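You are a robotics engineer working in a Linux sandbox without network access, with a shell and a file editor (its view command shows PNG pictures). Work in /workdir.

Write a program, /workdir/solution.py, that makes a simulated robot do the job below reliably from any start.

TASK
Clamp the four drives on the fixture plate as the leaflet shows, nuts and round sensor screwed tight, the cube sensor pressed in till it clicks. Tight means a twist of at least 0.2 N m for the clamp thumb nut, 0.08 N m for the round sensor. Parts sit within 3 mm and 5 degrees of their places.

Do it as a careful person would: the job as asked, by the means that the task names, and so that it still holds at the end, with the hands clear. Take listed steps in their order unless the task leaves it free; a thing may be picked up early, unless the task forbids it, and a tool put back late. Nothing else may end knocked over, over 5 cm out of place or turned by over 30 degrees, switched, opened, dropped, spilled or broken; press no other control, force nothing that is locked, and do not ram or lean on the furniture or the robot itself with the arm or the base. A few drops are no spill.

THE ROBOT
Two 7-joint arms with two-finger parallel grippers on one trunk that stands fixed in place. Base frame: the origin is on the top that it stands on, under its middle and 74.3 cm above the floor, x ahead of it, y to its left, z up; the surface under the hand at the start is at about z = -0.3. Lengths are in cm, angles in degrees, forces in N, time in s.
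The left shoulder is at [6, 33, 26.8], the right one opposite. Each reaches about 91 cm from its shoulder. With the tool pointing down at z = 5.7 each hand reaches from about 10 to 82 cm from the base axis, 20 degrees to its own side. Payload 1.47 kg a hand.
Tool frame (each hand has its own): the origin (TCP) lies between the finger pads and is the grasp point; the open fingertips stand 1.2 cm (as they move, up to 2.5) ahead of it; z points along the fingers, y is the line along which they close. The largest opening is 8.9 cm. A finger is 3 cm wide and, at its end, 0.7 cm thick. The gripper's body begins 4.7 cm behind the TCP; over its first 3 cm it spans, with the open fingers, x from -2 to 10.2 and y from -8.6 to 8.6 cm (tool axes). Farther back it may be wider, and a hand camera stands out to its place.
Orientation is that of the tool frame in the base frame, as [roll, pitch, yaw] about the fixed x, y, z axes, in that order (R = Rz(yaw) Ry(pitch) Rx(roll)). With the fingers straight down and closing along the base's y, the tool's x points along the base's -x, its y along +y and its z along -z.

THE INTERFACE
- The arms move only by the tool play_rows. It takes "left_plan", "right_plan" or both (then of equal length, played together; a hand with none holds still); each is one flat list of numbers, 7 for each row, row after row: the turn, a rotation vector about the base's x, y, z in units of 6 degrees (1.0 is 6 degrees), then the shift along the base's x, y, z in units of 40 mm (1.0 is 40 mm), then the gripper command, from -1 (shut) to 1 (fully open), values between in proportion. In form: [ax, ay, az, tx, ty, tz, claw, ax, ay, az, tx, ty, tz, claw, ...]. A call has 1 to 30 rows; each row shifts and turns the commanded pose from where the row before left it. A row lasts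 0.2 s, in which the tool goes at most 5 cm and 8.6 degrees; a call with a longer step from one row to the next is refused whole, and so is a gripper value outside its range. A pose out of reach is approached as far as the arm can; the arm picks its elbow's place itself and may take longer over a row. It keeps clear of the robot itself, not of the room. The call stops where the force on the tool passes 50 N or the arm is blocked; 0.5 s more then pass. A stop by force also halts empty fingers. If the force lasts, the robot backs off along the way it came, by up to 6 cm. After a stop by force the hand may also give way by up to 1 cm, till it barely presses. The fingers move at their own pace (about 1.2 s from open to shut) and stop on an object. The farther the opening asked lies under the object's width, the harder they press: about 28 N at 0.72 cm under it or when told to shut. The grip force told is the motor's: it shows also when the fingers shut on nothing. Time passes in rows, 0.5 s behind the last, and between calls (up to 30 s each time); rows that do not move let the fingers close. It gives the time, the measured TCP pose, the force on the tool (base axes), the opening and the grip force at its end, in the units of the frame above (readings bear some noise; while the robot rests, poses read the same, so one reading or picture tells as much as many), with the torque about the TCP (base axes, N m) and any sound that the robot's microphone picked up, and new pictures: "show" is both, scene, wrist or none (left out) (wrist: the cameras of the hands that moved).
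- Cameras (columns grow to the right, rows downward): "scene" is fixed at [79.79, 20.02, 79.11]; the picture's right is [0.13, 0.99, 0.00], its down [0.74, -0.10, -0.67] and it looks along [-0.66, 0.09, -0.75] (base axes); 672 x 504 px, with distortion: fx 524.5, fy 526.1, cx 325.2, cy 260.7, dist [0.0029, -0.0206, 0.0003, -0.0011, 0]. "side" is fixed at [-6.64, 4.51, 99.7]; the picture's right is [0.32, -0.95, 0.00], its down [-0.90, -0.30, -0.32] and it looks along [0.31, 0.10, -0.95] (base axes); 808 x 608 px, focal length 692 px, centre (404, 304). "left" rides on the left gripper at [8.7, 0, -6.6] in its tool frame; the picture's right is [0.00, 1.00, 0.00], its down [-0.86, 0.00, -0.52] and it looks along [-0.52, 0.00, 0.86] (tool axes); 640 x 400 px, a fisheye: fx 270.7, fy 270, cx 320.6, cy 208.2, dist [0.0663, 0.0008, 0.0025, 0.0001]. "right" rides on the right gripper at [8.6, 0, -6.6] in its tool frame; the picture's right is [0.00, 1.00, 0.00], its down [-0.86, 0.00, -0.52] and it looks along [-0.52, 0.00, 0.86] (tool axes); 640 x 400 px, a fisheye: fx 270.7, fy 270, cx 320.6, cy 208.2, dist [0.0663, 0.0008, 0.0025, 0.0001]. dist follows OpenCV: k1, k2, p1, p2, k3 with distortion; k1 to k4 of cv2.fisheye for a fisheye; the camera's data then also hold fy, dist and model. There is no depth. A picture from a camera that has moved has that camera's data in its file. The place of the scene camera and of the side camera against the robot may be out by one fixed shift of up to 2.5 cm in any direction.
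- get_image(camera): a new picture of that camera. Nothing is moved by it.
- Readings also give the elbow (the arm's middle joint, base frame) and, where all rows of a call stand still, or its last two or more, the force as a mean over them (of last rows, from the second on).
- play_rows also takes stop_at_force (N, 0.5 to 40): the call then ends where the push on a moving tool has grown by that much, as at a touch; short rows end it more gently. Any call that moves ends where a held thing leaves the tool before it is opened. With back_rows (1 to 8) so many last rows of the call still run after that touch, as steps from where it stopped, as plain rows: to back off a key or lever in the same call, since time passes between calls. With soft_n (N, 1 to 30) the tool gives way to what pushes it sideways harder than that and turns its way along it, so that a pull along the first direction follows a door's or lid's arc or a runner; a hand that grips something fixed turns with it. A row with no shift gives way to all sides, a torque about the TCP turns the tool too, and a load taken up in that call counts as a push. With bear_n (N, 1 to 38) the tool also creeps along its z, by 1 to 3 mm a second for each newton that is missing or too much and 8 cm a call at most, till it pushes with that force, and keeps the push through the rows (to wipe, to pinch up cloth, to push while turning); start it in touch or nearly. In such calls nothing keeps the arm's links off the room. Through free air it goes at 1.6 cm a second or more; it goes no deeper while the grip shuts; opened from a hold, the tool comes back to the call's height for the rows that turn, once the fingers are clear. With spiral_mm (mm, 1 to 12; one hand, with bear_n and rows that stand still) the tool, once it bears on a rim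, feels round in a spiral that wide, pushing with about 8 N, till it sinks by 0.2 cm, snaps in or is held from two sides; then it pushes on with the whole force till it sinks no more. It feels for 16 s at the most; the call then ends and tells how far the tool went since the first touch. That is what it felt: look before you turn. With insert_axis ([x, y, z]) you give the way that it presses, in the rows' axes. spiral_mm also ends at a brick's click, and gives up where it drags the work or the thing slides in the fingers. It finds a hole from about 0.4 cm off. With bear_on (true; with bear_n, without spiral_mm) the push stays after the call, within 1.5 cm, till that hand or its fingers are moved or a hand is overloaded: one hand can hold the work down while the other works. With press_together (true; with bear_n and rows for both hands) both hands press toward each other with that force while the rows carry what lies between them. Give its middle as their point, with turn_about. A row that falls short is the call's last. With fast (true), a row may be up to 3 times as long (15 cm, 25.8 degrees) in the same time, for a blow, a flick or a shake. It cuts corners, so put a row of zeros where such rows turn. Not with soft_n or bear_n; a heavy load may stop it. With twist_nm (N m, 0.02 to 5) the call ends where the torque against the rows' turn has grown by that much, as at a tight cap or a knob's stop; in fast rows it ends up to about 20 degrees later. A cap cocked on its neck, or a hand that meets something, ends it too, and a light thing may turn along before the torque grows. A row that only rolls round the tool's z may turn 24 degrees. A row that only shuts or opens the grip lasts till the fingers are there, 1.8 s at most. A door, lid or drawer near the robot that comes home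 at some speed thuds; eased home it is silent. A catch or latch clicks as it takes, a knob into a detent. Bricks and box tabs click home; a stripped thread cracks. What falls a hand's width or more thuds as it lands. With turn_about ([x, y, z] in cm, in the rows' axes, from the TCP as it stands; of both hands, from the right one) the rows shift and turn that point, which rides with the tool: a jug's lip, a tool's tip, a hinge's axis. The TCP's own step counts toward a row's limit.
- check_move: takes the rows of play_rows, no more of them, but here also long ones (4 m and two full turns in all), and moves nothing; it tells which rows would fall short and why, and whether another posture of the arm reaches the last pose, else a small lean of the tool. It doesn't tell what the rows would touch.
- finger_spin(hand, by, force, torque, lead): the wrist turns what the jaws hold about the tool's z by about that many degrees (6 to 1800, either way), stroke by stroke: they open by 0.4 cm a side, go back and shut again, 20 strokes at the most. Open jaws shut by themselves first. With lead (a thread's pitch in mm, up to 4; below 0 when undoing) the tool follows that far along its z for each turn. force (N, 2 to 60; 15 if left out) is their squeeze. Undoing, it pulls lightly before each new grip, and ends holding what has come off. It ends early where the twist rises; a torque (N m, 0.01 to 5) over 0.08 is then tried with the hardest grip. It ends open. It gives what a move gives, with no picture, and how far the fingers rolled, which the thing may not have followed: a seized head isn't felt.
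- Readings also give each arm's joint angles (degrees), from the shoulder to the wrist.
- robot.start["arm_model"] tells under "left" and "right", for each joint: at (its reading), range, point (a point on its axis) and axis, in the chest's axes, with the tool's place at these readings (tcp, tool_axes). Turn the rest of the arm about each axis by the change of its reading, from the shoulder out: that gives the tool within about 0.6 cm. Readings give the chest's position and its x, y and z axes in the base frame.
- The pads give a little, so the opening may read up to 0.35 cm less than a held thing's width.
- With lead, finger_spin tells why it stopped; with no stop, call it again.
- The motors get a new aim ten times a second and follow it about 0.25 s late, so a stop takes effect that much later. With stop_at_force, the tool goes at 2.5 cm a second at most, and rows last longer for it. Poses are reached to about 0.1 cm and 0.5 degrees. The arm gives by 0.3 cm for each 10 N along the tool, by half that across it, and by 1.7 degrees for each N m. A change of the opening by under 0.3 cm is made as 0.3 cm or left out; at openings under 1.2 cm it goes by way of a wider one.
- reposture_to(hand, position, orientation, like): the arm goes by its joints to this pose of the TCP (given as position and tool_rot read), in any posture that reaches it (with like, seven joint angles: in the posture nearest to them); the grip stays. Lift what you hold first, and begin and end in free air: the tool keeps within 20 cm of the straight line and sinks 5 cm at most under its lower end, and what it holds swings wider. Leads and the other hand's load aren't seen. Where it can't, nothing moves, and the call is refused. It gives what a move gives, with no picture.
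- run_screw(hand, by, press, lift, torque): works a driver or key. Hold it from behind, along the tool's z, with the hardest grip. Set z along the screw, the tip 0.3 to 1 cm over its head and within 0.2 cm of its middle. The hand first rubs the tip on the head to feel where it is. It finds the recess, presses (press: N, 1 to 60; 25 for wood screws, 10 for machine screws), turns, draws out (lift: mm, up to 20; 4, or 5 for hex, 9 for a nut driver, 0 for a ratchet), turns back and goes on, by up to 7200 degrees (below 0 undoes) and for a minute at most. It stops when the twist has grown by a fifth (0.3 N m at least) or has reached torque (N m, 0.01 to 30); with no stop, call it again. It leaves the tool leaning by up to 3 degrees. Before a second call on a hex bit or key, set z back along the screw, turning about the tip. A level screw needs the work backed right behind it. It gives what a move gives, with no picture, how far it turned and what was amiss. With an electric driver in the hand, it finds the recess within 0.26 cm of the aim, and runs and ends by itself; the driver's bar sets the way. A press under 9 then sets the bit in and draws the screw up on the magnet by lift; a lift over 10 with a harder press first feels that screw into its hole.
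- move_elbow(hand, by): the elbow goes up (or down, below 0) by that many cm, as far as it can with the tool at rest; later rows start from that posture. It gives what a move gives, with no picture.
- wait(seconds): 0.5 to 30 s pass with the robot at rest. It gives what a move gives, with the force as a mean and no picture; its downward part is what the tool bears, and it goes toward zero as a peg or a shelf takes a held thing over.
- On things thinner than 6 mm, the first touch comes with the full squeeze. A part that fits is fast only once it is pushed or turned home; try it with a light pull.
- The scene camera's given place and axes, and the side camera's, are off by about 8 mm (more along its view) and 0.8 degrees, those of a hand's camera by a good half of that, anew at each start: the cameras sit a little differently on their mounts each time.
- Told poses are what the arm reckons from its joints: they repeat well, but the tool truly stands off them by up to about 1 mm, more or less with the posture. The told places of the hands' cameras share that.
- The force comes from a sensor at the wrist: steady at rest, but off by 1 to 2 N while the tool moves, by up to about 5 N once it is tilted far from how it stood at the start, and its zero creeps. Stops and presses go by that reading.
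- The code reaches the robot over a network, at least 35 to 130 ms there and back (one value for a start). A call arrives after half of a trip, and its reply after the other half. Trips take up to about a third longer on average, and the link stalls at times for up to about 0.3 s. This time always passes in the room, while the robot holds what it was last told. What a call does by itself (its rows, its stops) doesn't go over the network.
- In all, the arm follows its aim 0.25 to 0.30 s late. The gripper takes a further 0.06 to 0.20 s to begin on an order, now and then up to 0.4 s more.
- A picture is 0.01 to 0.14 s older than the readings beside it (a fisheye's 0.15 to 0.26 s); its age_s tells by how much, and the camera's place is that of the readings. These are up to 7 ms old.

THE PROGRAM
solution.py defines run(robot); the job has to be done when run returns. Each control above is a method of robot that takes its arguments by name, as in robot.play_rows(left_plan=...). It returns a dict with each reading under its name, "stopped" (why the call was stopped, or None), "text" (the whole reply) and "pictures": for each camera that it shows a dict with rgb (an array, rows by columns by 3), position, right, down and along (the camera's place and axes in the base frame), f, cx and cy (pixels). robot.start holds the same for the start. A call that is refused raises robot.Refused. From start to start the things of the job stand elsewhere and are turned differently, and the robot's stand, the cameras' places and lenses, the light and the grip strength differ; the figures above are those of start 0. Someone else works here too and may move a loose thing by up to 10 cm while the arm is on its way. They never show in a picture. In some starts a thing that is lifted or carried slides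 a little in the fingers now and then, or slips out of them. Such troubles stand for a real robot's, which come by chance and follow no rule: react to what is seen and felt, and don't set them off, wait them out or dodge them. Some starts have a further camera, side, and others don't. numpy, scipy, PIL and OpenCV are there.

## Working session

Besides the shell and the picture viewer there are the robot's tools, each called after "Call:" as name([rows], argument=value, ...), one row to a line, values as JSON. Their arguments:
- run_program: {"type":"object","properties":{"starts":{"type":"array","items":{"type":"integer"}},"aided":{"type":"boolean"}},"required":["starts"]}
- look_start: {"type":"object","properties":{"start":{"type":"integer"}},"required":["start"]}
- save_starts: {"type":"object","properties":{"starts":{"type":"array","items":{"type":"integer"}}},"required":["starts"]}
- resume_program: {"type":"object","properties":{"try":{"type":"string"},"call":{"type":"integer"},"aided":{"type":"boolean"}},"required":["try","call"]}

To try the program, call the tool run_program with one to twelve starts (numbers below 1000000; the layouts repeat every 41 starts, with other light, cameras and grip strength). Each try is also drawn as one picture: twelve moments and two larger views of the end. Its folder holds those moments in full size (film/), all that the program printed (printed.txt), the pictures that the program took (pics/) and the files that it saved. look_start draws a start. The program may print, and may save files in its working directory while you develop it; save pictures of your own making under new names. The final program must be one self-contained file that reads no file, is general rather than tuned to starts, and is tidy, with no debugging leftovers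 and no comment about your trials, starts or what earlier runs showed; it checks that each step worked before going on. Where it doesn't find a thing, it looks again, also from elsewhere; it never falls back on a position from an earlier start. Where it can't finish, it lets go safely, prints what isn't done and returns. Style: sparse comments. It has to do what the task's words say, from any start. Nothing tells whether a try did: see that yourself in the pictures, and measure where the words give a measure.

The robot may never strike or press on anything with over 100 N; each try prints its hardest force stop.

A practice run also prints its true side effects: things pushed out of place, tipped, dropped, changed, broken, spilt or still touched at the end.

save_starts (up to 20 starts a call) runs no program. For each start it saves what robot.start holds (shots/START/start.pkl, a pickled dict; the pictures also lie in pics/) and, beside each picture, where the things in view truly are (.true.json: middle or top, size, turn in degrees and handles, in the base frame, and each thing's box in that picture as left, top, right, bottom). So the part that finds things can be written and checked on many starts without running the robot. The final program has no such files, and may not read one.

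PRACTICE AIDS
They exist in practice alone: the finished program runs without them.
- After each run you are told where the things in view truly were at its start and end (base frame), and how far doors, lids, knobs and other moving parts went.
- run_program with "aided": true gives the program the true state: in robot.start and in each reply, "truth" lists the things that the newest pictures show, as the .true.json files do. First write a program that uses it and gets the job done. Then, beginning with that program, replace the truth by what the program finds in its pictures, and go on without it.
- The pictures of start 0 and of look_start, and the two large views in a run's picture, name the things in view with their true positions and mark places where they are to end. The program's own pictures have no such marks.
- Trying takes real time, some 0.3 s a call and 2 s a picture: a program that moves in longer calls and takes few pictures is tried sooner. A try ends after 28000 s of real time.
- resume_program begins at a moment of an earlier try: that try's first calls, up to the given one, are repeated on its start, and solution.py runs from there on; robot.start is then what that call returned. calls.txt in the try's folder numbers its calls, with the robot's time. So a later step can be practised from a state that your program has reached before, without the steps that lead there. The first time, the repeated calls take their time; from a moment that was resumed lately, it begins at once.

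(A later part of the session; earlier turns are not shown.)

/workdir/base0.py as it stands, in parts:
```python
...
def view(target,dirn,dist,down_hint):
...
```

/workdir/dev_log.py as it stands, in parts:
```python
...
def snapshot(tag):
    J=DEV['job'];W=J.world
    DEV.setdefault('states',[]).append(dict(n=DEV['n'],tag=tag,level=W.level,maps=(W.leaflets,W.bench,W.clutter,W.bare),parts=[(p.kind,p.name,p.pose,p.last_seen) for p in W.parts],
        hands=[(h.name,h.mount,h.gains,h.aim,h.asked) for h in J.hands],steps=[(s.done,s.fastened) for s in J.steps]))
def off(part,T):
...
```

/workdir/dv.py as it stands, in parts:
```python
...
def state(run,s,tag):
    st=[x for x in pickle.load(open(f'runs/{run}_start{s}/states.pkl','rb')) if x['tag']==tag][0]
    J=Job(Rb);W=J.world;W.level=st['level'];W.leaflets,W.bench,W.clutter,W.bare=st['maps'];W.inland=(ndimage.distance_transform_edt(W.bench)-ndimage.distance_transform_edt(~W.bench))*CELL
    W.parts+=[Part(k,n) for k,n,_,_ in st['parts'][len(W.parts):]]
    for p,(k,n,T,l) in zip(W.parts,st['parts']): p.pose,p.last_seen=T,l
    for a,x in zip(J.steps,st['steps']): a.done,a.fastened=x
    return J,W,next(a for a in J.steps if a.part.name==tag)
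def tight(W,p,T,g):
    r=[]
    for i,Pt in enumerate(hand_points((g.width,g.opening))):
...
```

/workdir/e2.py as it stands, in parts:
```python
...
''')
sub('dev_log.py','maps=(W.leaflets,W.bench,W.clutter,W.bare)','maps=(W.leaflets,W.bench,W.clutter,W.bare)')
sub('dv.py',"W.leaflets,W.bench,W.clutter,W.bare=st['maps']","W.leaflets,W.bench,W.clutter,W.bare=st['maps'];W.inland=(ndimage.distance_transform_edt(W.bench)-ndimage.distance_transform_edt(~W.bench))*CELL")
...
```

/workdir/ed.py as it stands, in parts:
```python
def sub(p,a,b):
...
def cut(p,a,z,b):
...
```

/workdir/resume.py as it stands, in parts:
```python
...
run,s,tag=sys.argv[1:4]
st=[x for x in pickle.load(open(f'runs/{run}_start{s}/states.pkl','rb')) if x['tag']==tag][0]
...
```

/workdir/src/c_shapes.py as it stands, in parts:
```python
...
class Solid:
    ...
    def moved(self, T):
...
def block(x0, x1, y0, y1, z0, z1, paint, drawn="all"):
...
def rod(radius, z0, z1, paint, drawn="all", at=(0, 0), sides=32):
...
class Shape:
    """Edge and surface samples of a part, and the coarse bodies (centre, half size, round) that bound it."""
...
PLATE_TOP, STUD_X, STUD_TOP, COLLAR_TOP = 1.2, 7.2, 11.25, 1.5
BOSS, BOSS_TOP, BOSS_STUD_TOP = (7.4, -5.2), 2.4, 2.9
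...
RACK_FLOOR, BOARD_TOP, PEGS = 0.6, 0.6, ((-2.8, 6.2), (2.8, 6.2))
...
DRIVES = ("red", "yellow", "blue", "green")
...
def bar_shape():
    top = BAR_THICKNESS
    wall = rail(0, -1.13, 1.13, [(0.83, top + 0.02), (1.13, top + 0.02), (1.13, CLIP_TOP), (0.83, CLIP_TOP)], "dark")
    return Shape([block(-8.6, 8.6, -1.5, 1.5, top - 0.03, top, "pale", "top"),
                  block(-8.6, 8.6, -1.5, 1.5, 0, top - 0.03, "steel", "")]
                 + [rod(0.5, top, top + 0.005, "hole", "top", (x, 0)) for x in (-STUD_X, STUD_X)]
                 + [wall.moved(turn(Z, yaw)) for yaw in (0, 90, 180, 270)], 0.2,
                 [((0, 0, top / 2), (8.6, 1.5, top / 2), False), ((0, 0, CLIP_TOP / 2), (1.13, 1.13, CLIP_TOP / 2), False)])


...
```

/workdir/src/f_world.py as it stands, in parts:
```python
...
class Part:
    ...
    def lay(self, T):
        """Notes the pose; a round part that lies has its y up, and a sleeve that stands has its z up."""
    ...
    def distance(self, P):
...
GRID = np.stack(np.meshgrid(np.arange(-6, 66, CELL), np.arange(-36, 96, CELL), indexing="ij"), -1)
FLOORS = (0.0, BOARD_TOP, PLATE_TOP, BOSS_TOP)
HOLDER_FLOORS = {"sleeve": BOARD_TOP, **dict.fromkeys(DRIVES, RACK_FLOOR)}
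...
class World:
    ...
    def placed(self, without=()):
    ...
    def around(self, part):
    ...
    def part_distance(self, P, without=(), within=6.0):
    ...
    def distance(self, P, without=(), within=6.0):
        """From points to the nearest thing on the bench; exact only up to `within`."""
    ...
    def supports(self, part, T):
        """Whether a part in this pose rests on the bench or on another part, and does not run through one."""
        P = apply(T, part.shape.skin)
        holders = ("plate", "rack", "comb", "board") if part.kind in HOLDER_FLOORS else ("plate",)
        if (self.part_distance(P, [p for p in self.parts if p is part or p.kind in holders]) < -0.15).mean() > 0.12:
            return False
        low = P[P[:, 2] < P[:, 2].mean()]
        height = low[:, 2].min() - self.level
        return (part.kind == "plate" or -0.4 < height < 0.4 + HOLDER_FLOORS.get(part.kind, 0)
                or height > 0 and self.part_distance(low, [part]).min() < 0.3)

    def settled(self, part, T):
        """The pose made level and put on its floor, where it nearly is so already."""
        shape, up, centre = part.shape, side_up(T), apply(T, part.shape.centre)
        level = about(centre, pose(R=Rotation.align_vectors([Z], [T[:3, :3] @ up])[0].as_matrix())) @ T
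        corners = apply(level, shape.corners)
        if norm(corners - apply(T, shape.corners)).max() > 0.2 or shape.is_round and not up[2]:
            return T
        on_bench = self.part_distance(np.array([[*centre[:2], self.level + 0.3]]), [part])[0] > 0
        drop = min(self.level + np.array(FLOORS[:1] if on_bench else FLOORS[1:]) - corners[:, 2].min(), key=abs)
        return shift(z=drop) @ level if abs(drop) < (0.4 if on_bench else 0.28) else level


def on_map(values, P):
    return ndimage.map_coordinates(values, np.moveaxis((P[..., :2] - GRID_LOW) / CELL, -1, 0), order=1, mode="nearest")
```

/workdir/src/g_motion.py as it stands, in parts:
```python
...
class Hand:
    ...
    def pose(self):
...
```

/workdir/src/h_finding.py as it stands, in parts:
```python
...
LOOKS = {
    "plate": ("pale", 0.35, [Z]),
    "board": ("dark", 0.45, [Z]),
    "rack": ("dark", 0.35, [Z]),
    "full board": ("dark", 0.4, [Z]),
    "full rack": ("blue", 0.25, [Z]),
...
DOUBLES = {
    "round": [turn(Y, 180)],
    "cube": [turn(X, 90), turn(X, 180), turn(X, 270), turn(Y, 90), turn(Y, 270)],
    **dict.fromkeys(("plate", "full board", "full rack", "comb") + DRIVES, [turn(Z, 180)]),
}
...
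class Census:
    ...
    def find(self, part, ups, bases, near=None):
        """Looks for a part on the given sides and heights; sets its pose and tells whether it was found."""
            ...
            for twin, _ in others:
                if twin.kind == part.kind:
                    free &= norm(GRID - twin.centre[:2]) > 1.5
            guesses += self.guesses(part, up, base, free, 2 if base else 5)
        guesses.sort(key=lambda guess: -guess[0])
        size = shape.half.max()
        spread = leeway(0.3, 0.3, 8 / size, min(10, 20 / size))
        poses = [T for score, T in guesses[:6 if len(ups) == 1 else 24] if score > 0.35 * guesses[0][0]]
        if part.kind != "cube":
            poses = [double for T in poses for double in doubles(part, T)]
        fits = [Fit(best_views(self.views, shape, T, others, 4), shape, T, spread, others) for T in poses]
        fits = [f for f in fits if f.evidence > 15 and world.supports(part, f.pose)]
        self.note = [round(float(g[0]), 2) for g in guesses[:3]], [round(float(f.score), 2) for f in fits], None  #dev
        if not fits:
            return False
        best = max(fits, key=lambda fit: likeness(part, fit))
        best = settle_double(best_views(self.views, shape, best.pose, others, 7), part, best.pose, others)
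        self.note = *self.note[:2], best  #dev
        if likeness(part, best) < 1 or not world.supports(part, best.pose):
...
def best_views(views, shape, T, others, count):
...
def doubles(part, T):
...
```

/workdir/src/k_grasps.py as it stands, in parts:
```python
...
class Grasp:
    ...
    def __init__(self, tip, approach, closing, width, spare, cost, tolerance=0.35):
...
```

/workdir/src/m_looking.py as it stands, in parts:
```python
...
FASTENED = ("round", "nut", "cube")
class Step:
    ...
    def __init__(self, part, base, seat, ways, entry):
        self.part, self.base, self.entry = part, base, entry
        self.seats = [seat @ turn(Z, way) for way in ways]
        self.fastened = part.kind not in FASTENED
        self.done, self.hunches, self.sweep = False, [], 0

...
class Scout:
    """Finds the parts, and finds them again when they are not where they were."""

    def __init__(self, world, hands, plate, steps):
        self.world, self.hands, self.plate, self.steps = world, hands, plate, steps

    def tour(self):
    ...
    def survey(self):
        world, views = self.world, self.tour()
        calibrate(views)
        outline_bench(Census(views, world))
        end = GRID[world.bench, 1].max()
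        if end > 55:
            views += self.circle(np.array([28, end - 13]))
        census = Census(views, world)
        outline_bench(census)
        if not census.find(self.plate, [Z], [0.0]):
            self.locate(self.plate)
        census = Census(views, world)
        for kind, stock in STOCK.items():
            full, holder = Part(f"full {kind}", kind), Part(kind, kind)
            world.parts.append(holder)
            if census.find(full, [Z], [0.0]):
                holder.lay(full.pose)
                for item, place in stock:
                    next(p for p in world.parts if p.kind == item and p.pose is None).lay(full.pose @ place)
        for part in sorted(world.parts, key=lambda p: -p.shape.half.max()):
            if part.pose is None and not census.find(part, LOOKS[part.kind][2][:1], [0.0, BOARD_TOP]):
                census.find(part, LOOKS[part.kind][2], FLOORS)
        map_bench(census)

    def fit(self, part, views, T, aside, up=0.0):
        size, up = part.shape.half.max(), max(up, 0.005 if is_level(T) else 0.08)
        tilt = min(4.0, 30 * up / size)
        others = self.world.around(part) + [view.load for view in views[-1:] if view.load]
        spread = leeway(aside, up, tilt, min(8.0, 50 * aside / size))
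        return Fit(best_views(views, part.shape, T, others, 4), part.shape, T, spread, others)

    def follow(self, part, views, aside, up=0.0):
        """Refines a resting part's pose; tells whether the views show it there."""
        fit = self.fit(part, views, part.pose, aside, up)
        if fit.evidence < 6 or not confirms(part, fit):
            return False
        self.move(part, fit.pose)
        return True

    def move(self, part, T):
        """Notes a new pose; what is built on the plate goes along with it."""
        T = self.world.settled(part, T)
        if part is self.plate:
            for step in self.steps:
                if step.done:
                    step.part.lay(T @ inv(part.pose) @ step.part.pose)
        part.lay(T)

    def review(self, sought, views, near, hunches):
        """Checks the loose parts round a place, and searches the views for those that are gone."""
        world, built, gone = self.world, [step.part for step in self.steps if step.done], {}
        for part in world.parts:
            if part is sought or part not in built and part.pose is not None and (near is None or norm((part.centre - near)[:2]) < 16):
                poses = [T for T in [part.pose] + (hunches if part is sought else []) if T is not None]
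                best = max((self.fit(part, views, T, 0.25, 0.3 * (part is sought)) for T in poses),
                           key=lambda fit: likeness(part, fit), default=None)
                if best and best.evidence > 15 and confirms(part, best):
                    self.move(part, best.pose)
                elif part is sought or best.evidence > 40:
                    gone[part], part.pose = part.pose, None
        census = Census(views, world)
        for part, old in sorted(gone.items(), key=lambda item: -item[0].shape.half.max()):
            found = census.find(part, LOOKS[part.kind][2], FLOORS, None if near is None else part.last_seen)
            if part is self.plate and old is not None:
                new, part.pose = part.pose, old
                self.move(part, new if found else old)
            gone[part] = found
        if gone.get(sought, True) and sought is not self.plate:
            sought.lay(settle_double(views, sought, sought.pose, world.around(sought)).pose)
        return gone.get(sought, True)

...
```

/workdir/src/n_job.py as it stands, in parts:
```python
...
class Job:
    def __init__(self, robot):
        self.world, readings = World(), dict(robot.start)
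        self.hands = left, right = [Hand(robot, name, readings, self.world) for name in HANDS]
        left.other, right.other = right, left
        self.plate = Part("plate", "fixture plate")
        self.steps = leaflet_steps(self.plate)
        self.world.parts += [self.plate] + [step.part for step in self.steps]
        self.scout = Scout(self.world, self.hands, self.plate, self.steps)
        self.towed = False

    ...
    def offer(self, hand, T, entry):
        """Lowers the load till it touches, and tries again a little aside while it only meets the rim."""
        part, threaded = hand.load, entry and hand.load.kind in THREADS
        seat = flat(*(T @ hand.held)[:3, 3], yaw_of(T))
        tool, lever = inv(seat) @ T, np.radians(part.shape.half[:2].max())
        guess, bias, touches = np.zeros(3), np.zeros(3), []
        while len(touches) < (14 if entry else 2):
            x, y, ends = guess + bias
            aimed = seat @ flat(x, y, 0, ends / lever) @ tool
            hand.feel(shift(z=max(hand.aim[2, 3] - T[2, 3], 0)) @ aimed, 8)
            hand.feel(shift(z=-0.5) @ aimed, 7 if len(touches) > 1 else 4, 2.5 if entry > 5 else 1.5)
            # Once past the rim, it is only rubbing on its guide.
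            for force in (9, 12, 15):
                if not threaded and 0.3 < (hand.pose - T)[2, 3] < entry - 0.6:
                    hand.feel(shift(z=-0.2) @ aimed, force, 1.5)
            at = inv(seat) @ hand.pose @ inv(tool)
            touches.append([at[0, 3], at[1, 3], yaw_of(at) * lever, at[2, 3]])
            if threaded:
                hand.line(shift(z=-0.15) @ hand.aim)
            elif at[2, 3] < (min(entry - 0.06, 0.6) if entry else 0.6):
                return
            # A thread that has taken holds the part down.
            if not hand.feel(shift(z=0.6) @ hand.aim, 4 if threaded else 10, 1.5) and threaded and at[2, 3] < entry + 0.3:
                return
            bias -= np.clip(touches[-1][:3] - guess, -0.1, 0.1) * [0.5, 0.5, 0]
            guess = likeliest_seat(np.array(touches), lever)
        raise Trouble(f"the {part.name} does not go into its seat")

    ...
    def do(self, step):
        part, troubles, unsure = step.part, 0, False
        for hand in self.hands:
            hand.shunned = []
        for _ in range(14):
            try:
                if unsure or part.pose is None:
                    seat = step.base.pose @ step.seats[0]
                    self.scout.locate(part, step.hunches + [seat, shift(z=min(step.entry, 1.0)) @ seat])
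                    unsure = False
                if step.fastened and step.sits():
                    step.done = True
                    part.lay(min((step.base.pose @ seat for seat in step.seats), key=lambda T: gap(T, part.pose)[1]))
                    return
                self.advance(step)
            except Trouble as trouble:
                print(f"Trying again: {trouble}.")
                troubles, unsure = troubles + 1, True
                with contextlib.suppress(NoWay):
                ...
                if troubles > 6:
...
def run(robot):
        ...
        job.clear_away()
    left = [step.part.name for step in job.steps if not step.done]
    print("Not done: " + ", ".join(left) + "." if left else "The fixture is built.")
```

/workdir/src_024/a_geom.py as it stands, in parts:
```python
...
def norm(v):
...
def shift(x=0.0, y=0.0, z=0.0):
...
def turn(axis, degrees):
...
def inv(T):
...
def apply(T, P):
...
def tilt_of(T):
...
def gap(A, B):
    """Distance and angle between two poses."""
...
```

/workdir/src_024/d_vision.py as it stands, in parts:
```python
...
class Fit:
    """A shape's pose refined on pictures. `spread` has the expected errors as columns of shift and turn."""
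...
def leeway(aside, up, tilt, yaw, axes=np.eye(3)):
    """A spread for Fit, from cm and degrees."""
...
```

```bash
cd /workdir && export OMP_NUM_THREADS=1 && cat > /tmp/e.py <<'E'
import sys;sys.path.insert(0,'.')
from ed import *
sub('h','''    **dict.fromkeys(("plate", "full board", "full rack", "comb") + DRIVES, [turn(Z, 180)]),''',
'''    "comb": [turn(axis, 180) for axis in (X, Y, Z)],
    **dict.fromkeys(("round", "nut", "bar"), [turn(Y, 180)]),
    **dict.fromkeys(("plate", "full board", "full rack") + DRIVES, [turn(Z, 180)]),''')
sub('h','''    "round": [turn(Y, 180)],\n''','')
sub('h','''        if part.kind != "cube":
            poses = [double for T in poses for double in doubles(part, T)]
''','''        poses = [A for T in poses for A in doubles(part, T) if part.kind == "round" or A is T or abs(tilt_of(inv(T) @ A)) < 1]
''')
sub('c','''                  block(-8.6, 8.6, -1.5, 1.5, 0, top - 0.03, "steel", "")]
                 + [rod(0.5, top, top + 0.005, "hole", "top", (x, 0)) for x in (-STUD_X, STUD_X)]''',
'''                  block(-8.6, 8.6, -1.5, 1.5, 0.03, top - 0.03, "steel", ""), block(-8.6, 8.6, -1.5, 1.5, 0, 0.03, "pale", "")]
                 + [rod(0.5, *face, "hole", "top", (x, 0)) for x in (-STUD_X, STUD_X) for face in ((top, top + 0.005), (0, -0.005))]''')
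cut('f','''        low = P[P[:, 2] < P[:, 2].mean()]''','''    def settled''','''        low = P[P[:, 2] < P[:, 2].mean()]
        height, floors = low[:, 2].min() - self.level, self.floors(part, T)
        return (part.kind == "plate" or np.abs(height - floors).min() < 0.4
                or height > floors.min() and self.part_distance(low, [part]).min() < 0.3)

    def floors(self, part, T):
        """The heights of what may lie under the middle of a part in this pose."""
        below = apply(T, part.shape.centre) * [1, 1, 0] + (self.level + 0.3) * Z
        kinds = [other.kind for other in self.placed([part]) if other.kind in FLOORS and other.distance(below) < 0]
        return np.array(FLOORS[kinds[0] if kinds else "bench"])

''')
cut('f','''        on_bench = self.part_distance''','''

def on_map''','''        floors = self.floors(part, T)
        drop = min(self.level + floors - corners[:, 2].min(), key=abs)
        return shift(z=drop) @ level if abs(drop) < (0.28 if floors.any() else 0.4) else level
''')
sub('f','''FLOORS = (0.0, BOARD_TOP, PLATE_TOP, BOSS_TOP)''','''FLOORS = {"bench": 0.0, "board": BOARD_TOP, "rack": RACK_FLOOR, "plate": PLATE_TOP}
ANY_FLOOR = (0.0, BOARD_TOP, PLATE_TOP, BOSS_TOP)''')
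cut('f','''        height, floors = low''','''    def settled''','''        height = low[:, 2].min() - self.floor(part, T)
        return part.kind == "plate" or abs(height) < 0.4 or height > 0 and self.part_distance(low, [part]).min() < 0.3

    def floor(self, part, T):
        """The height of the bench, or of the flat thing on it, under the middle of a part in this pose."""
        below = apply(T, part.shape.centre) * [1, 1, 0] + (self.level + 0.3) * Z
        return self.level + max((FLOORS.get(p.kind, 0) for p in self.placed([part]) if p.distance(below) < 0), default=0)

''')
cut('f','''        floors = self.floors''','''

def on_map''','''        floor = self.floor(part, T)
        drop = floor - corners[:, 2].min()
        return shift(z=drop) @ level if abs(drop) < (0.28 if floor > self.level else 0.4) else level
''')
sub('f','''{"bench": 0.0, "board"''','''{"board"''')
sub('m','''census.find(part, LOOKS[part.kind][2], FLOORS)''','''census.find(part, LOOKS[part.kind][2], ANY_FLOOR)''')
sub('m','''LOOKS[part.kind][2], FLOORS, None''','''LOOKS[part.kind][2], ANY_FLOOR, None''')
sub('m','''        self.world, self.hands, self.plate, self.steps = world, hands, plate, steps
''','''        self.world, self.hands, self.plate = world, hands, plate
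        self.built, self.assembly = [], plate.shape

    def build_in(self, step):
        """From now on a part goes along with the plate, and helps to show where that is."""
        part = step.part
        part.lay(min((step.base.pose @ seat for seat in step.seats), key=lambda T: gap(T, part.pose)[1]))
        self.built.append(part)
        if part.kind not in FASTENED:
            self.assembly = Shape(self.assembly.solids + [s.moved(inv(self.plate.pose) @ part.pose) for s in part.shape.solids], 0.25)
''')
sub('m','def __init__(self, world, hands, plate, steps):','def __init__(self, world, hands, plate):')
sub('n','Scout(self.world, self.hands, self.plate, self.steps)','Scout(self.world, self.hands, self.plate)')
cut('m','''        others = self.world.around(part) + [view.load''','''    def follow''','''        shape, others = part.shape, self.world.around(part) + [view.load for view in views[-1:] if view.load]
        if part is self.plate:
            shape, others = self.assembly, [other for other in others if other[0] not in self.built]
        spread = leeway(aside, up, tilt, min(8.0, 50 * aside / size))
        return Fit(best_views(views, part.shape, T, others, 4), shape, T, spread, others)

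''')
sub('m','''        if part is self.plate:
            for step in self.steps:
                if step.done:
                    step.part.lay(T @ inv(part.pose) @ step.part.pose)
''','''        for rider in self.built if part is self.plate else []:
            rider.lay(T @ inv(part.pose) @ rider.pose)
''')
sub('m','''world, built, gone = self.world, [step.part for step in self.steps if step.done], {}''','''world, gone = self.world, {}''')
sub('m','''            if part is sought or part not in built and part.pose is not None and (near is None or norm((part.centre - near)[:2]) < 16):
''','''            loose = part not in self.built and part.pose is not None
            if part is sought or loose and (near is None or norm((part.centre - near)[:2]) < 16):
''')
sub('m','self.done, self.hunches, self.sweep = False, [], 0','self.hunches, self.sweep = [], 0')
sub('n','''                    step.done = True
                    part.lay(min((step.base.pose @ seat for seat in step.seats), key=lambda T: gap(T, part.pose)[1]))
                    return
''','''                    return self.scout.build_in(step)
''')
sub('n','if not step.done]','if step.part not in job.scout.built]')
sub('n','(min(entry - 0.06, 0.6) if entry else 0.6)','(min(entry - 0.06, 1.1) if entry else 0.6)')
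sub('dev_log.py','steps=[(s.done,s.fastened)','steps=[(s.part in J.scout.built,s.fastened)')
sub('dv.py','    for a,x in zip(J.steps,st[\'steps\']): a.done,a.fastened=x\n','    for a,x in zip(J.steps,st[\'steps\']):\n        a.done,a.fastened=x\n        if a.done: J.scout.build_in(a)\n')
E
python3 /tmp/e.py; grep -n "FLOORS\|\.done" src/*.py resume.py t3.py t37.py; cat resume.py; cat src/k_grasps.py
```

```text
src/f_world.py:47:FLOORS = {"board": BOARD_TOP, "rack": RACK_FLOOR, "plate": PLATE_TOP}
src/f_world.py:49:HOLDER_FLOORS = {"sleeve": BOARD_TOP, **dict.fromkeys(DRIVES, RACK_FLOOR)}
src/f_world.py:111:        holders = ("plate", "rack", "comb", "board") if part.kind in HOLDER_FLOORS else ("plate",)
src/f_world.py:121:        return self.level + max((FLOORS.get(p.kind, 0) for p in self.placed([part]) if p.distance(below) < 0), default=0)
src/h_finding.py:122:            if not (up[2] > 0.5 and base == HOLDER_FLOORS.get(part.kind)):
src/n_job.py:145:        entry = 2.0 if part.kind in HOLDER_FLOORS and side_up(place) is Z else 0.0
resume.py:23:    for s,x in zip(J.steps,ST['steps']): s.done,s.fastened=x
resume.py:27:        if s.done: s.part.lay(min((s.base.pose@a for a in s.seats),key=lambda T:gap(T,s.part.pose)[1]))
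resume.py:30:Job.do=lambda self,step:step.done or _do0(self,step)
# resume.py RUN START TAG : dev build that starts from the state saved at that step
import sys,pickle,zlib,base64,os,numpy as np
run,s,tag=sys.argv[1:4]
st=[x for x in pickle.load(open(f'runs/{run}_start{s}/states.pkl','rb')) if x['tag']==tag][0]
st['maps']=[(m.dtype.name,m.astype(np.float16).tobytes()) for m in st['maps']]
def plain(x):
    if isinstance(x,np.ndarray): return ('arr',x.tolist())
    if isinstance(x,(list,tuple)): return [plain(y) for y in x]
    return x.item() if isinstance(x,np.generic) else x
blob=base64.b64encode(zlib.compress(pickle.dumps({k:plain(v) for k,v in st.items()}),9))
open('/tmp/dev_resume.py','w').write(f'''
import zlib,base64
def _arr(x): return np.array(x[1]) if isinstance(x,tuple) else [_arr(y) for y in x] if isinstance(x,list) else x
ST={{k:_arr(v) for k,v in _pickle.loads(zlib.decompress(base64.b64decode({blob!r}))).items()}}
def _resume(self):
    J=DEV['job'];W=J.world;W.level=ST['level'];DEV['n']=ST['n']
    W.leaflets,W.bench,W.clutter,W.bare=[np.frombuffer(b,np.float16).reshape(GRID.shape[:2]).astype(t) for t,b in ST['maps']]
    W.inland=(ndimage.distance_transform_edt(W.bench)-ndimage.distance_transform_edt(~W.bench))*CELL
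    W.parts+=[Part(k,n) for k,n,_,_ in ST['parts'][len(W.parts):]]
    for p,(k,n,T,l) in zip(W.parts,ST['parts']): p.pose,p.last_seen=T,l
    J.hands.sort(key=lambda h:h.name!=ST['hands'][0][0])
    for h,x in zip(J.hands,ST['hands']): h.mount,h.gains,h.aim,h.asked=x[1:]
    for s,x in zip(J.steps,ST['steps']): s.done,s.fastened=x
    for p in W.parts:
        if p.pose is not None: p.lay(W.settled(p,p.pose))
    for s in J.steps:
        if s.done: s.part.lay(min((s.base.pose@a for a in s.seats),key=lambda T:gap(T,s.part.pose)[1]))
Scout.survey=_resume
_do0=Job.do
Job.do=lambda self,step:step.done or _do0(self,step)
''')
os.system('./mk.sh /tmp/dev_resume.py '+' '.join(sys.argv[4:]));print('call',st['n'])
from h_finding import *  #dev


# ---------------------------------------------------------------- choosing grasps

CARRY_HEIGHT = 14.0
SIGHT_LINE = np.linspace((8, 0, -6), (2.5, 0, -0.3), 9)
# How far the hand rolls to either side while it screws a part on, and with how little it can make do.
SWEEPS = {"round": (45, 30, 20, 10), "nut": (30,)}


class Grasp:
    """A pose of the tool in a part's frame, given by where the fingertips end."""

    def __init__(self, tip, approach, closing, width, spare, cost, tolerance=0.35):
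        self.tool = pose(tip - approach * tip_reach(width), np.c_[np.cross(closing, approach), closing, approach])
        self.width, self.opening, self.cost, self.tolerance = width, min(width + spare, FULL_OPENING), cost, tolerance


# For upright parts: ways round, width, lowest height of the pads, spare opening, shifts along the pads, leans.
ANY_WAY = tuple(range(0, 360, 30))
HOLDS = {
    "comb": ((0, 180), 2.0, 1.1, (1.2, 0.7), (0, -2.6, 2.6), (0, -15, 15, -30, 30)),
    "bar": ((0, 180), 3.0, 0.25, (1.2, 0.7), (0, -2.5, 2.5), (0, -12, 12, -25, 25)),
    "sleeve": (ANY_WAY, 1.8, 4.6, (1.2,), (0,), (0, -20, 20)),
    "nut": (ANY_WAY, 2.66, 0.5, (1.2, 0.7), (0,), (0,)),
    "round": (ANY_WAY, 1.6, 1.0, (1.2,), (0,), (0,)),
    "cube": ((0, 90, 180, 270), 1.6, 0.75, (1.2,), (0,), (0,)),
    **dict.fromkeys(DRIVES, ((90, 270), 0.7, 4.7, (0.65,), (0, -2, 2), (0, -15, 15, -30, 30))),
}


def upright_grasps(part):
    ways, width, floor, spares, offsets, leans = HOLDS[part.kind]
    for way, spare, offset, lean in itertools.product(ways, spares, offsets, np.radians(leans)):
        along, closing = turn(Z, way)[:3, :2].T
        yield Grasp(along * (offset + 0.7 * np.sin(lean)) + Z * (floor + 1.5 * abs(np.sin(lean))),
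                    along * np.sin(lean) - Z * np.cos(lean), closing, width, spare,
                    1.2 * abs(offset) + 8 * abs(lean) + 3 * (spares[0] - spare))


def extent(shape, direction):
    reach = shape.corners @ direction
    return reach.min(), reach.max()


def turning_grasps(part, up, new_up):
    """Slanted grasps with which a part can be set down on another side."""
    (floor, top), (new_floor, new_top) = extent(part.shape, up), extent(part.shape, new_up)
    closing = np.cross(new_up, up)
    sides = extent(part.shape, closing)
    for side, slant, cost in ((1, 34, 0), (1, 27, 1.5), (-1, 56, 0.5), (-1, 63, 2)):
        s, c = np.sin(np.radians(slant)), np.cos(np.radians(slant))
        tip = (closing * np.mean(sides) + up * max(floor + 0.25 + 1.5 * s, (floor + top) / 2 - c, top - 3.5)
               + new_up * max(new_floor + 0.2 + 1.5 * c, (new_floor + new_top) / 2 - 1.5 * s - c))
        yield Grasp(tip, -c * up - s * new_up, side * closing, np.ptp(sides), 1.2, cost)


def shifting_grasps(part, up):
    """Grasps that need only be good enough to carry a part, as it lies, to a better spot."""
    shape = part.shape
    first = X if abs(up[2]) > 0.5 else Z
    floor, top = extent(shape, up)
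    for way in ANY_WAY if shape.is_round and abs(up[2]) > 0.5 else (0, 90, 180, 270):
        along = apply(turn(up, way), first)
        closing = np.cross(up, along)
        sides, ends = extent(shape, closing), extent(shape, along)
        if np.ptp(sides) > 7.5:
            continue
        for depth, offset, lean in itertools.product((2.2, 0.9), (0, -1, 1), np.radians((0, -20, 20, -40, 40))):
            out = offset * np.clip(0.3 * np.ptp(ends), 1.0, 4.0)
            tip = (along * (np.mean(ends) + out + 0.7 * np.sin(lean)) + closing * np.mean(sides)
                   + up * (max(floor + 0.2, top - depth) + 1.5 * abs(np.sin(lean))))
            yield Grasp(tip, along * np.sin(lean) - up * np.cos(lean), closing, np.ptp(sides), 0.9,
                        2 * abs(offset) + 8 * abs(lean) + 2 * (depth < 1) + 3 * abs(closing[2]), min(0.7, np.ptp(sides) / 2))


def raised(T, world, part=None, held=None):
    """The pose straight above at which the fingers, and what they hold, pass over everything."""
    lowest = T[2, 3] - 2.5 if part is None else apply(T @ held, part.shape.corners)[:, 2].min()
    return shift(z=max(world.level + CARRY_HEIGHT - lowest, 0)) @ T


def crowding(world, T, grasp, without):
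    """How tight the hand sits between other things; infinite where it does not fit."""
    cost = 0.0
    for P, least, ample, lowest in zip(hand_points((grasp.width, grasp.opening)), (0.12, 0.45), (0.6, 1.5), (0.0, 0.7)):
        P = apply(T, P)
        room = min(world.distance(P, without, 2.0).min(), world.robot_distance(P[::2]).min() - 0.2,
                   world.berth_distance(P).min())
        if room < least or P[:, 2].min() < world.level + lowest:
            return np.inf
        cost += 5 * max(0, 1 - room / ample) ** 2
    return cost + 2 * (world.part_distance(apply(T, SIGHT_LINE), without).min() < 0.6)


def swings(T, sweep):
    return [T @ turn(Z, a) for a in np.linspace(-sweep, sweep, 7)] if sweep else [T]


def tightness(hand, part, grasp, T, sweep):
    return max(crowding(hand.world, swing, grasp, [part]) for swing in swings(T, sweep))


def arm_strain(hand, part, grasp, T, sweep):
    return hand.postures([raised(T, hand.world, part, inv(grasp.tool)), T] + swings(T, 1.3 * sweep)[::6])[1].min(initial=np.inf)


def seat_sweep(hands, part, seats):
    """The widest of a part's sweeps for which there is room at a seat; None if no hand gets there."""
    for sweep, grasp, seat in itertools.product(SWEEPS.get(part.kind, [0]), upright_grasps(part), seats):
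        T = seat @ grasp.tool
        if np.isfinite(tightness(hands[0], part, grasp, T, sweep)):
            if any(np.isfinite(arm_strain(hand, part, grasp, T, sweep)) for hand in hands):
                return sweep
    return None


def choose(hands, part, grasps, goals, sweep=0, sequel=None):
    """The best hand, grasp and goal for bringing a part to one of the goals (pose, cost), or None.

    Without `sequel`, which tells the cost of going on from a goal, the first that works is taken.
    """
    world, options, known = hands[0].world, [], {}
    goals = [(goal, extra + gap(part.pose, goal)[1] / 150) for goal, extra in goals]
    for grasp in grasps:
        cost = grasp.cost + crowding(world, part.pose @ grasp.tool, grasp, [part])
        if np.isfinite(cost):
            options += [(cost + extra + i + 2 * len(hand.shunned), hand, grasp, goal)
                        for goal, extra in goals for i, hand in enumerate(hands)]

    def once(measure, hand, grasp, T, roll):
        key = (measure, hand, grasp.opening, roll, *T.round(2).ravel())
        if key not in known:
            known[key] = measure(hand, part, grasp, T, roll)
        return known[key]

    best, least, sequels = None, np.inf, {}
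    for cost, hand, grasp, goal in sorted(options, key=lambda option: option[0]):
        for measure, user, where, roll in ((arm_strain, hand, part.pose, 0), (tightness, hands[0], goal, sweep),
                                           (arm_strain, hand, goal, sweep)):
            if cost < least - 1:
                cost += once(measure, user, grasp, where @ grasp.tool, roll)
        if cost < least - 1:
            if not sequel:
                return hand, grasp, goal
            if id(goal) not in sequels:
                sequels[id(goal)] = sequel(goal)
            if cost + sequels[id(goal)] < least:
                best, least = (hand, grasp, goal), cost + sequels[id(goal)]
    return best


def next_sides(shape, up):
    """The sides to turn up next, on the shortest way to upright."""
    def can_turn(a, b):
        return abs(a @ b) < 0.5 and np.ptp(extent(shape, np.cross(a, b))) < 7.5

    return [Z] if can_turn(up, Z) else [side for side in SIDES if can_turn(up, side) and can_turn(side, Z)]


def bench_goals(world, part, up):
    """Poses on free spots of the bench with the given side up, and their costs."""
    P = on_grid(world.level + 0.3)[::3, ::3].reshape(-1, 3)
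    room = np.min([on_map(world.bare, P) - 1, world.part_distance(P, [part], 8.0), world.robot_distance(P) - 5, P[:, 0] - 10], 0)
    cost = 0.7 * (8 - room) + norm(P - part.last_seen) / 15
    spots, goals = [], []
    for i in np.argsort(np.where(room > 2.5, cost, np.inf))[:np.sum(room > 2.5)]:
        if len(spots) < 8 and all(norm(P[i] - P[j]) > 5 for j in spots):
            spots.append(i)
    for i, yaw in itertools.product(spots, ANY_WAY):
        T = flat(*P[i, :2], world.level, yaw) @ resting(part.shape, up)
        body = apply(T, part.shape.skin[::5])
        if min(world.distance(body, [part]).min(), on_map(world.bare, body).min()) > 1.2:
            goals.append((T, cost[i]))
    return goals


def plan(hands, part, seats, sweep, look_ahead=True):
    """The next move toward a seat: into it, onto another side, or else to a spot with more room."""
    world, up = hands[0].world, side_up(part.pose)

    def sequel(goal):
        if any(goal is seat for seat in seats):
            return 0
        with part.imagined(goal):
            move = plan(hands, part, seats, sweep, False)
        return 3 * crowding(world, goal @ move[1].tool, move[1], [part]) if move else np.inf

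    def moves():
        if up is Z:
            yield upright_grasps(part), [(seat, 0) for seat in seats], sweep
        else:
            for side in next_sides(part.shape, up):
                yield turning_grasps(part, up, side), bench_goals(world, part, side), 0
        if look_ahead:
            elsewhere = [goal for goal in bench_goals(world, part, up) if np.any(np.array(gap(goal[0], part.pose)) > (3, 20))]
            yield shifting_grasps(part, up), elsewhere, 0

    return next(filter(None, (choose(hands, part, *move, look_ahead and sequel) for move in moves())), None)


def plan_tow(hands, plate, part, seats):
    """A short slide of the plate, by a stud, that gives the hand more room at a part's seats on it."""
    world, here, stud = hands[0].world, plate.pose, np.array([STUD_X, 0, 6.0])

    def sweep_at(T):
        with plate.imagined(T):
            return seat_sweep(hands, part, [T @ seat for seat in seats[:3]]) or 0

    def room_at(T):
        P = apply(T, plate.shape.skin[::3])
        return min(world.distance(P, [plate]).min(), world.robot_distance(P).min(), on_map(world.bare, P).min(), 0.4)

    goals, sweep_now, room_now = [], sweep_at(here), room_at(here)
    for way, length in itertools.product(ANY_WAY, (1.5, 2.5, 3.8)):
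        slide = length * turn(Z, way)[:3, 0]
        # Towed from aside its middle, the plate may swing round the stud.
        ends = [here @ pose(slide) @ about(stud, turn(Z, rate * slide[1])) for rate in (0, 4.7)]
        sweep = min(map(room_at, ends)) > room_now - 0.2 and min(map(sweep_at, ends))
        if sweep > sweep_now:
            goals.append((ends[0], length + abs(slide[1]) / 2 - sweep / 2))
    return choose(hands, plate, [Grasp(stud, -Z, turn(Z, way)[:3, 1], 0.8, 1.6, 0) for way in ANY_WAY], goals, 0, lambda goal: 0)
```

```bash
cd /workdir && export OMP_NUM_THREADS=1 && cat > /tmp/e.py <<'E'
import sys;sys.path.insert(0,'.')
from ed import *
sub('h','or A is T or abs(tilt_of(inv(T) @ A)) < 1]','or tilt_of(inv(T) @ A) < 1]')
sub('resume.py','if s.done: s.part.lay(min((s.base.pose@a for a in s.seats),key=lambda T:gap(T,s.part.pose)[1]))','if s.done: self.build_in(s)')
E
python3 /tmp/e.py; cat src/a_geom.py | sed -n 1,99p; timeout 500 python3 t43.py runs/025_start{12,22} runs/024_start{13,14,19} runs/022_start6 | grep bar
```

```text
"""Builds the drive fixture: round sensor, combs, drives, sleeves, bar, nuts, cube sensor.

Lengths are in cm. A pose is a 4 x 4 matrix in the base frame unless it says otherwise.
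"""
import contextlib
import copy
import functools
import itertools

import cv2
import numpy as np
from scipy import ndimage
from scipy.spatial.transform import Rotation

X, Y, Z = np.eye(3)
SIDES = (Z, X, -X, Y, -Y, -Z)
HANDS = ("left", "right")


# ---------------------------------------------------------------- geometry

def unit(v):
    v = np.asarray(v, float)
    return v / (np.linalg.norm(v, axis=-1, keepdims=True) + 1e-12)


def norm(v):
    return np.linalg.norm(v, axis=-1)


def pose(p=(0, 0, 0), R=np.eye(3)):
    T = np.eye(4)
    T[:3, :3], T[:3, 3] = R, p
    return T


def shift(x=0.0, y=0.0, z=0.0):
    return pose((x, y, z))


def turn(axis, degrees):
    return pose(R=Rotation.from_rotvec(unit(axis) * np.radians(degrees)).as_matrix())


def flat(x, y, z, yaw):
    return shift(x, y, z) @ turn(Z, yaw)


def inv(T):
    return pose(-T[:3, :3].T @ T[:3, 3], T[:3, :3].T)


def apply(T, P):
    return np.asarray(P, float) @ T[:3, :3].T + T[:3, 3]


def about(point, T):
    return pose(point) @ T @ pose(-np.asarray(point))


def twist(x):
    return pose(x[:3], Rotation.from_rotvec(x[3:6]).as_matrix())


def untwist(T):
    return np.r_[T[:3, 3], Rotation.from_matrix(T[:3, :3]).as_rotvec()]


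def yaw_of(T):
    return np.degrees(np.arctan2(T[1, 0], T[0, 0]))


def tilt_of(T):
    return np.degrees(np.arccos(np.clip(T[2, 2], -1, 1)))


def wrap(degrees, period=360.0):
    return (degrees + period / 2) % period - period / 2


def gap(A, B):
    """Distance and angle between two poses."""
    x = untwist(inv(A) @ B)
    return norm(x[:3]), np.degrees(norm(x[3:]))


def blend(A, B, share):
    return A @ twist(untwist(inv(A) @ B) * share)


def side_up(T):
    return max(SIDES, key=lambda side: side @ T[2, :3])


def is_level(T):
    return np.abs(T[2, :3]).max() > 1 - 1e-7


DOWN = turn(Y, 180)
025_start12 clamp bar  | e0.64 p0.82 n479 t 555 m 186 | e0.55 p0.75 n145 t 331 m  44
025_start22 clamp bar  | e0.73 p0.87 n472 t 651 m 225 | e0.76 p0.80 n175 t 398 m  89
024_start13 clamp bar  | e0.77 p0.96 n444 t 650 m 229 | e0.50 p0.88 n197 t 434 m  48
024_start13 clamp bar  | e0.73 p0.88 n449 t 638 m 214 | e0.75 p0.82 n191 t 412 m  96
024_start14 clamp bar  | e0.77 p0.90 n475 t 641 m 248 | e0.73 p0.74 n148 t 347 m  72
024_start14 clamp bar  | e0.76 p0.90 n488 t 679 m 248 | e0.75 p0.77 n203 t 402 m 102
024_start19 clamp bar  | e0.81 p0.94 n449 t 686 m 253 | e0.76 p0.74 n188 t 377 m  95
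024_start19 clamp bar  | e0.81 p0.90 n456 t 674 m 257 | e0.77 p0.76 n187 t 373 m  97
022_start6 clamp bar  | e0.76 p0.93 n423 t 631 m 216 | e0.74 p0.72 n189 t 366 m  93
022_start6 clamp bar  | e0.77 p0.90 n412 t 620 m 216 | e0.81 p0.80 n174 t 374 m  97
```

```bash
cd /workdir && cat src/g_motion.py
```

```text
from f_world import *  #dev


# ---------------------------------------------------------------- moving the arms

PARKED = np.array([-80.0, 12, 0, 70, 0, 105, 0])
TUCKED = np.array([-40.0, 0, 100, 0, 100])
TRANSIT_FLOOR = 8.0


class Trouble(Exception):
    """A step did not go as planned."""


class NoWay(Trouble):
    """An arm cannot get to a pose."""


class Hand:
    """One arm with its gripper and camera."""

    def __init__(self, robot, name, readings, world):
        self.robot, self.name, self.readings, self.world = robot, name, readings, world
        self.arm = Arm(robot.start["arm_model"][name], np.array(robot.start["chest position"]))
        self.other = None
        self.aim, self.asked = self.pose, FULL_OPENING
        self.mount, self.gains = np.eye(4), np.ones(3)
        self.load = self.held = self.load_width = self.sag = None
        self.heard, self.shunned, self.rng = "", [], np.random.default_rng(0)

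    def read(self, key):
        return np.array(self.readings[f"{self.name}_{key}"], float)

    @property
    def pose(self):
        return pose(self.read("position"), Rotation.from_euler("xyz", self.read("tool_rot"), degrees=True).as_matrix())

    @property
    def joints(self):
        return self.read("joint angles")

    @property
    def opening(self):
        return float(self.read("gripper_width"))

    def call(self, control, **arguments):
        reply = getattr(self.robot, control)(**arguments)
        self.readings.update(reply)
        self.heard += "".join(line for line in reply["text"].splitlines() if line.startswith("heard"))
        return reply

    def check_load(self):
        if self.load and self.opening < self.load_width - 0.3:
            part, self.load = self.load, None
            part.last_seen = apply(self.pose @ self.held, part.shape.centre)
            raise Trouble(f"the {part.name} slipped out of the fingers")

    def unload(self, T):
        """Notes that the load now rests in a pose."""
        part, self.load = self.load, None
        part.lay(T)
        return part

    def row(self, T, count=1):
        degrees = Rotation.from_matrix(T[:3, :3] @ self.aim[:3, :3].T).as_rotvec(degrees=True)
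        claw = np.clip(2 * self.asked / FULL_OPENING - 1, -1, 1)
        return np.r_[degrees / 6 / count, (T - self.aim)[:3, 3] / 4 / count, claw].tolist()

    def can_reach(self, T):
        return "fall short" not in self.call("check_move", **{f"{self.name}_plan": self.row(T)})["text"]

    def play(self, T, count, **options):
        """Moves the commanded pose to T in so many rows; tells whether the move ran to its end."""
        start, way, row = self.aim, (T - self.aim)[:3, 3], self.row(T, count)
        for first in range(0, count, 30):
            reply = self.call("play_rows", **{f"{self.name}_plan": row * min(30, count - first)}, **options)
            if "out of reach" in reply["text"] and not reply["stopped"] and np.any(np.array(gap(self.pose, T)) > (0.25, 3)):
                self.aim = self.pose
                raise NoWay(f"the {self.name} arm does not reach {T[:3, 3].round()}")
            if reply["stopped"]:
                share = np.clip((self.pose - start)[:3, 3] @ way / (way @ way + 1e-9), -0.2, 1)
                reached = pose(start[:3, 3] + share * way, blend(start, T, share)[:3, :3])
                self.aim = reached if gap(reached, self.pose)[0] < 0.3 else self.pose
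                break
        else:
            self.aim = T
        self.check_load()
        return self.aim is T

    def line(self, T, speed=15.0, **options):
        distance, angle = gap(self.aim, T)
        return self.play(T, int(max(angle / 8, distance / (0.2 * speed))) + 1, **options)

    def feel(self, T, force=5.0, speed=2.5):
        """Goes straight toward a pose and stops at a touch; tells whether it got there."""
        return self.line(T, speed, stop_at_force=force)

    def grip(self, opening):
        self.asked = min(opening, FULL_OPENING)
        self.play(self.aim, 1)

    def rest(self):
        self.call("wait", seconds=0.5)
        self.check_load()
        return self.read("wrist_force")

    def look(self):
        self.rest()
        return View(self.call("get_image", camera=self.name)["pictures"][self.name], self)

    def clearance(self, Q, in_transit=False):
        """The least room round the arm in each posture; in transit the hand and its load count in full."""
        C, r, link = self.arm.spheres(Q)
        if in_transit:
            extra = beads((0, -self.opening / 2, 0), (0, self.opening / 2, 0), 2.5, 2)
            if self.load is not None:
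                shape = self.load.shape
                P = apply(self.held, shell(shape.centre - shape.half, shape.centre + shape.half, 3.0))
                extra = np.r_[extra, np.c_[P, np.full(len(P), 0.5)]]
            R, p = self.arm.frames(Q)
            C = np.concatenate([C, extra[:, :3] @ R[7].transpose(0, 2, 1) + p[7][:, None]], 1)
            r, link = np.r_[r, extra[:, 3]], np.r_[link, np.full(len(extra), 8)]

        def between(links, centres, radii):
            mine = np.isin(link, links)
            return (norm(C[:, mine, None] - centres[:, None]) - r[mine, None] - radii).min((1, 2))

        def own(links):
            return C[:, np.isin(link, links)], r[np.isin(link, links)]

        out = (link >= 2) & ((link < 7) | in_transit)
        P = C[:, out]
        floor = self.world.level + TRANSIT_FLOOR * in_transit
        room = np.min([self.world.distance(P), P[..., 2] - floor, self.world.robot_distance(P),
                       *(norm(P - bump) - 12 for bump in self.world.bumps)], 0)
        if in_transit and self.load:
            # A load stays over the bench.
            room[:, -1] = np.minimum(room[:, -1], on_map(self.world.inland, P[:, -1]))
        far, far_radii, _ = self.other.arm.spheres(self.other.joints if in_transit else PARKED)
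        return np.min([(room - r[out]).min(1), between(range(2, 9), far, far_radii) - 3.5, between((4, 5), *own((0, 1))) - 1.9,
                       between((7, 8), *own((0, 1))) + 0.5, between((7, 8), *own((2, 3)))], 0)

    def strain(self, Q):
        """How poor each posture is; infinite where it cannot be used."""
        room, slack = self.clearance(Q), self.arm.slack(Q)
        cost = (2 * np.maximum(0, 4.5 - room) ** 2 + (np.maximum(0, 1 - slack / 25) ** 2).sum(1) * 8
                + (Q[:, 2] / 70) ** 2 + (Q[:, 4] / 90) ** 2 + 10 * np.maximum(0, 1 - np.abs(Q[:, 5]) / 25) ** 2
                + np.maximum(0, (55 - Q[:, 3]) / 8) ** 2 + 8 * (np.abs(Q[:, 4]) > 100))
        return np.where((room > 1.2) & (slack.min(1) > 3), cost, np.inf)

    def postures(self, poses, start=None):
        """Postures at the first pose from which straight moves lead through the others, and their strain."""
        first = self.arm.solve(poses[0]) if start is None else np.array([start])
        if start is None and len(first):
            strain = self.strain(first)
            first = first[np.argsort(strain)[:min(30, np.isfinite(strain).sum())]]
        if not len(first):
            return first, np.zeros(0)
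        Q, passed, reached = first, [first], np.ones(len(first), bool)
        for A, B in zip(poses, poses[1:]):
            distance, angle = gap(A, B)
            count = int(max(distance / 5, angle / 15)) + 1
            for i in range(count):
                Q, ok = self.arm.follow(Q, blend(A, B, (i + 1) / count))
                reached &= ok
                passed.append(Q)
        strain = np.where(reached, self.strain(np.concatenate(passed)).reshape(len(passed), -1).max(0), np.inf)
        strain += 5 * sum(norm((T - poses[0])[:2, 3]) < 1.5 and gap(T, poses[0])[1] < 14 for T in self.shunned)
        return first[np.isfinite(strain)], strain[np.isfinite(strain)]

    def route(self, goal):
        """Postures through which the joints can go straight to a goal, or None."""
        start = self.joints
        need = min(1.5, self.clearance(np.array([start, goal]), True).min() - 0.3)

        def free(a, b):
            return self.clearance(np.linspace(a, b, int(np.abs(a - b).max() / 3) + 3), True).min() > need

        if free(start, goal):
            return [goal]
        along, tuck, scatter = self.rng.uniform(0, 1, (3, 1500, 1))
        vias = start + along * (goal - start)
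        vias[:, 1:6] += np.maximum(1.5 * tuck - 0.5, 0) * (TUCKED - vias[:, 1:6])
        vias += self.rng.normal(0, 1, vias.shape) * (3 + 50 * scatter ** 2)
        vias = vias[(self.arm.slack(vias).min(1) > 8) & (self.clearance(vias, True) > 3.5)]
        tips, weight = self.arm.frames(vias)[1][7], 5 if self.load else 1
        vias = vias[np.argsort(sum(norm(vias - q) + weight * norm(tips - self.arm.forward(q)[:3, 3]) for q in (start, goal)))]
        trees = [[start]], [[goal]]
        for via in np.r_[vias[:40], vias[40::3]]:
            links = []
            for tree in trees:
                nearest = tree[:1] + sorted(tree[1:], key=lambda path: norm(path[-1] - via) + 20 * len(path))[:2]
                link = [path + [via] for path in itertools.islice((p for p in nearest if free(p[-1], via)), 1)]
                tree += link
                links += link
            if len(links) == 2:
                return links[0][1:] + links[1][-2::-1]
        return None

    def reposture(self, q):
        """Goes to a posture, in legs short enough for the tool to keep near a straight line."""
        def in_halves():
            return np.abs(self.joints - q).max() > 8 and self.reposture((self.joints + q) / 2) and self.reposture(q)

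        path = self.arm.frames(np.linspace(self.joints, q, 15))[1][7]
        if norm(path - np.linspace(path[0], path[-1], 15)).max() > 16 or path[:, 2].min() < path[[0, -1], 2].min() - 3.5:
            return in_halves()
        start = self.joints
        try:
            if "force" in (self.swing(q)["stopped"] or ""):
                if self.pose[2, 3] > self.world.level + 25:
                    self.world.bumps.append(self.pose[:3, 3])
                self.swing(start)
                raise NoWay(f"the {self.name} arm met something on its way")
        except self.robot.Refused:
            return in_halves()
        return gap(self.arm.forward(q), self.pose)[0] < 0.4 and np.abs(self.joints - q).max() < 15

    def swing(self, q):
        T = self.arm.forward(q)
        angles = Rotation.from_matrix(T[:3, :3]).as_euler("xyz", degrees=True)
        reply = self.call("reposture_to", hand=self.name, position=T[:3, 3].tolist(), orientation=angles.tolist(), like=q.tolist())
        self.aim = T if gap(T, self.pose)[0] < 0.4 else self.pose
        self.check_load()
        return reply

    def go_to(self, goal):
        """Goes to a posture; where the arm settles in another on the way, it goes on from there."""
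        for _ in range(3):
            route = self.route(goal)
            if not route or all(self.reposture(q) for q in route):
                return bool(route)
        return False

    def travel(self, poses):
        """Goes through free air to the first pose, in a posture that suits the straight moves through the others."""
        self.other.park()
        Q, strain = self.postures(poses)
        for _ in range(5):
            if not len(Q):
                break
            best = Q[np.argmin(strain + np.abs(Q - self.joints).max(1) / 60)]
            if self.go_to(best) and all(map(self.can_reach, poses[1:2])):
                return
            unlike = np.abs(Q - best).max(1) > 15
            Q, strain = Q[unlike], strain[unlike]
        self.shunned += [poses[0]] * 4
        raise NoWay(f"the {self.name} arm finds no way to {poses[0][:3, 3].round()}")

    def park(self):
        """Swings the arm out to its own side, clear of the work."""
        goal = np.r_[PARKED[:6], np.clip(self.joints[6], -100, 100)]
        if np.abs(self.joints - goal).max() > 15 and not self.go_to(goal):
            raise NoWay(f"the {self.name} arm cannot leave the work")
```

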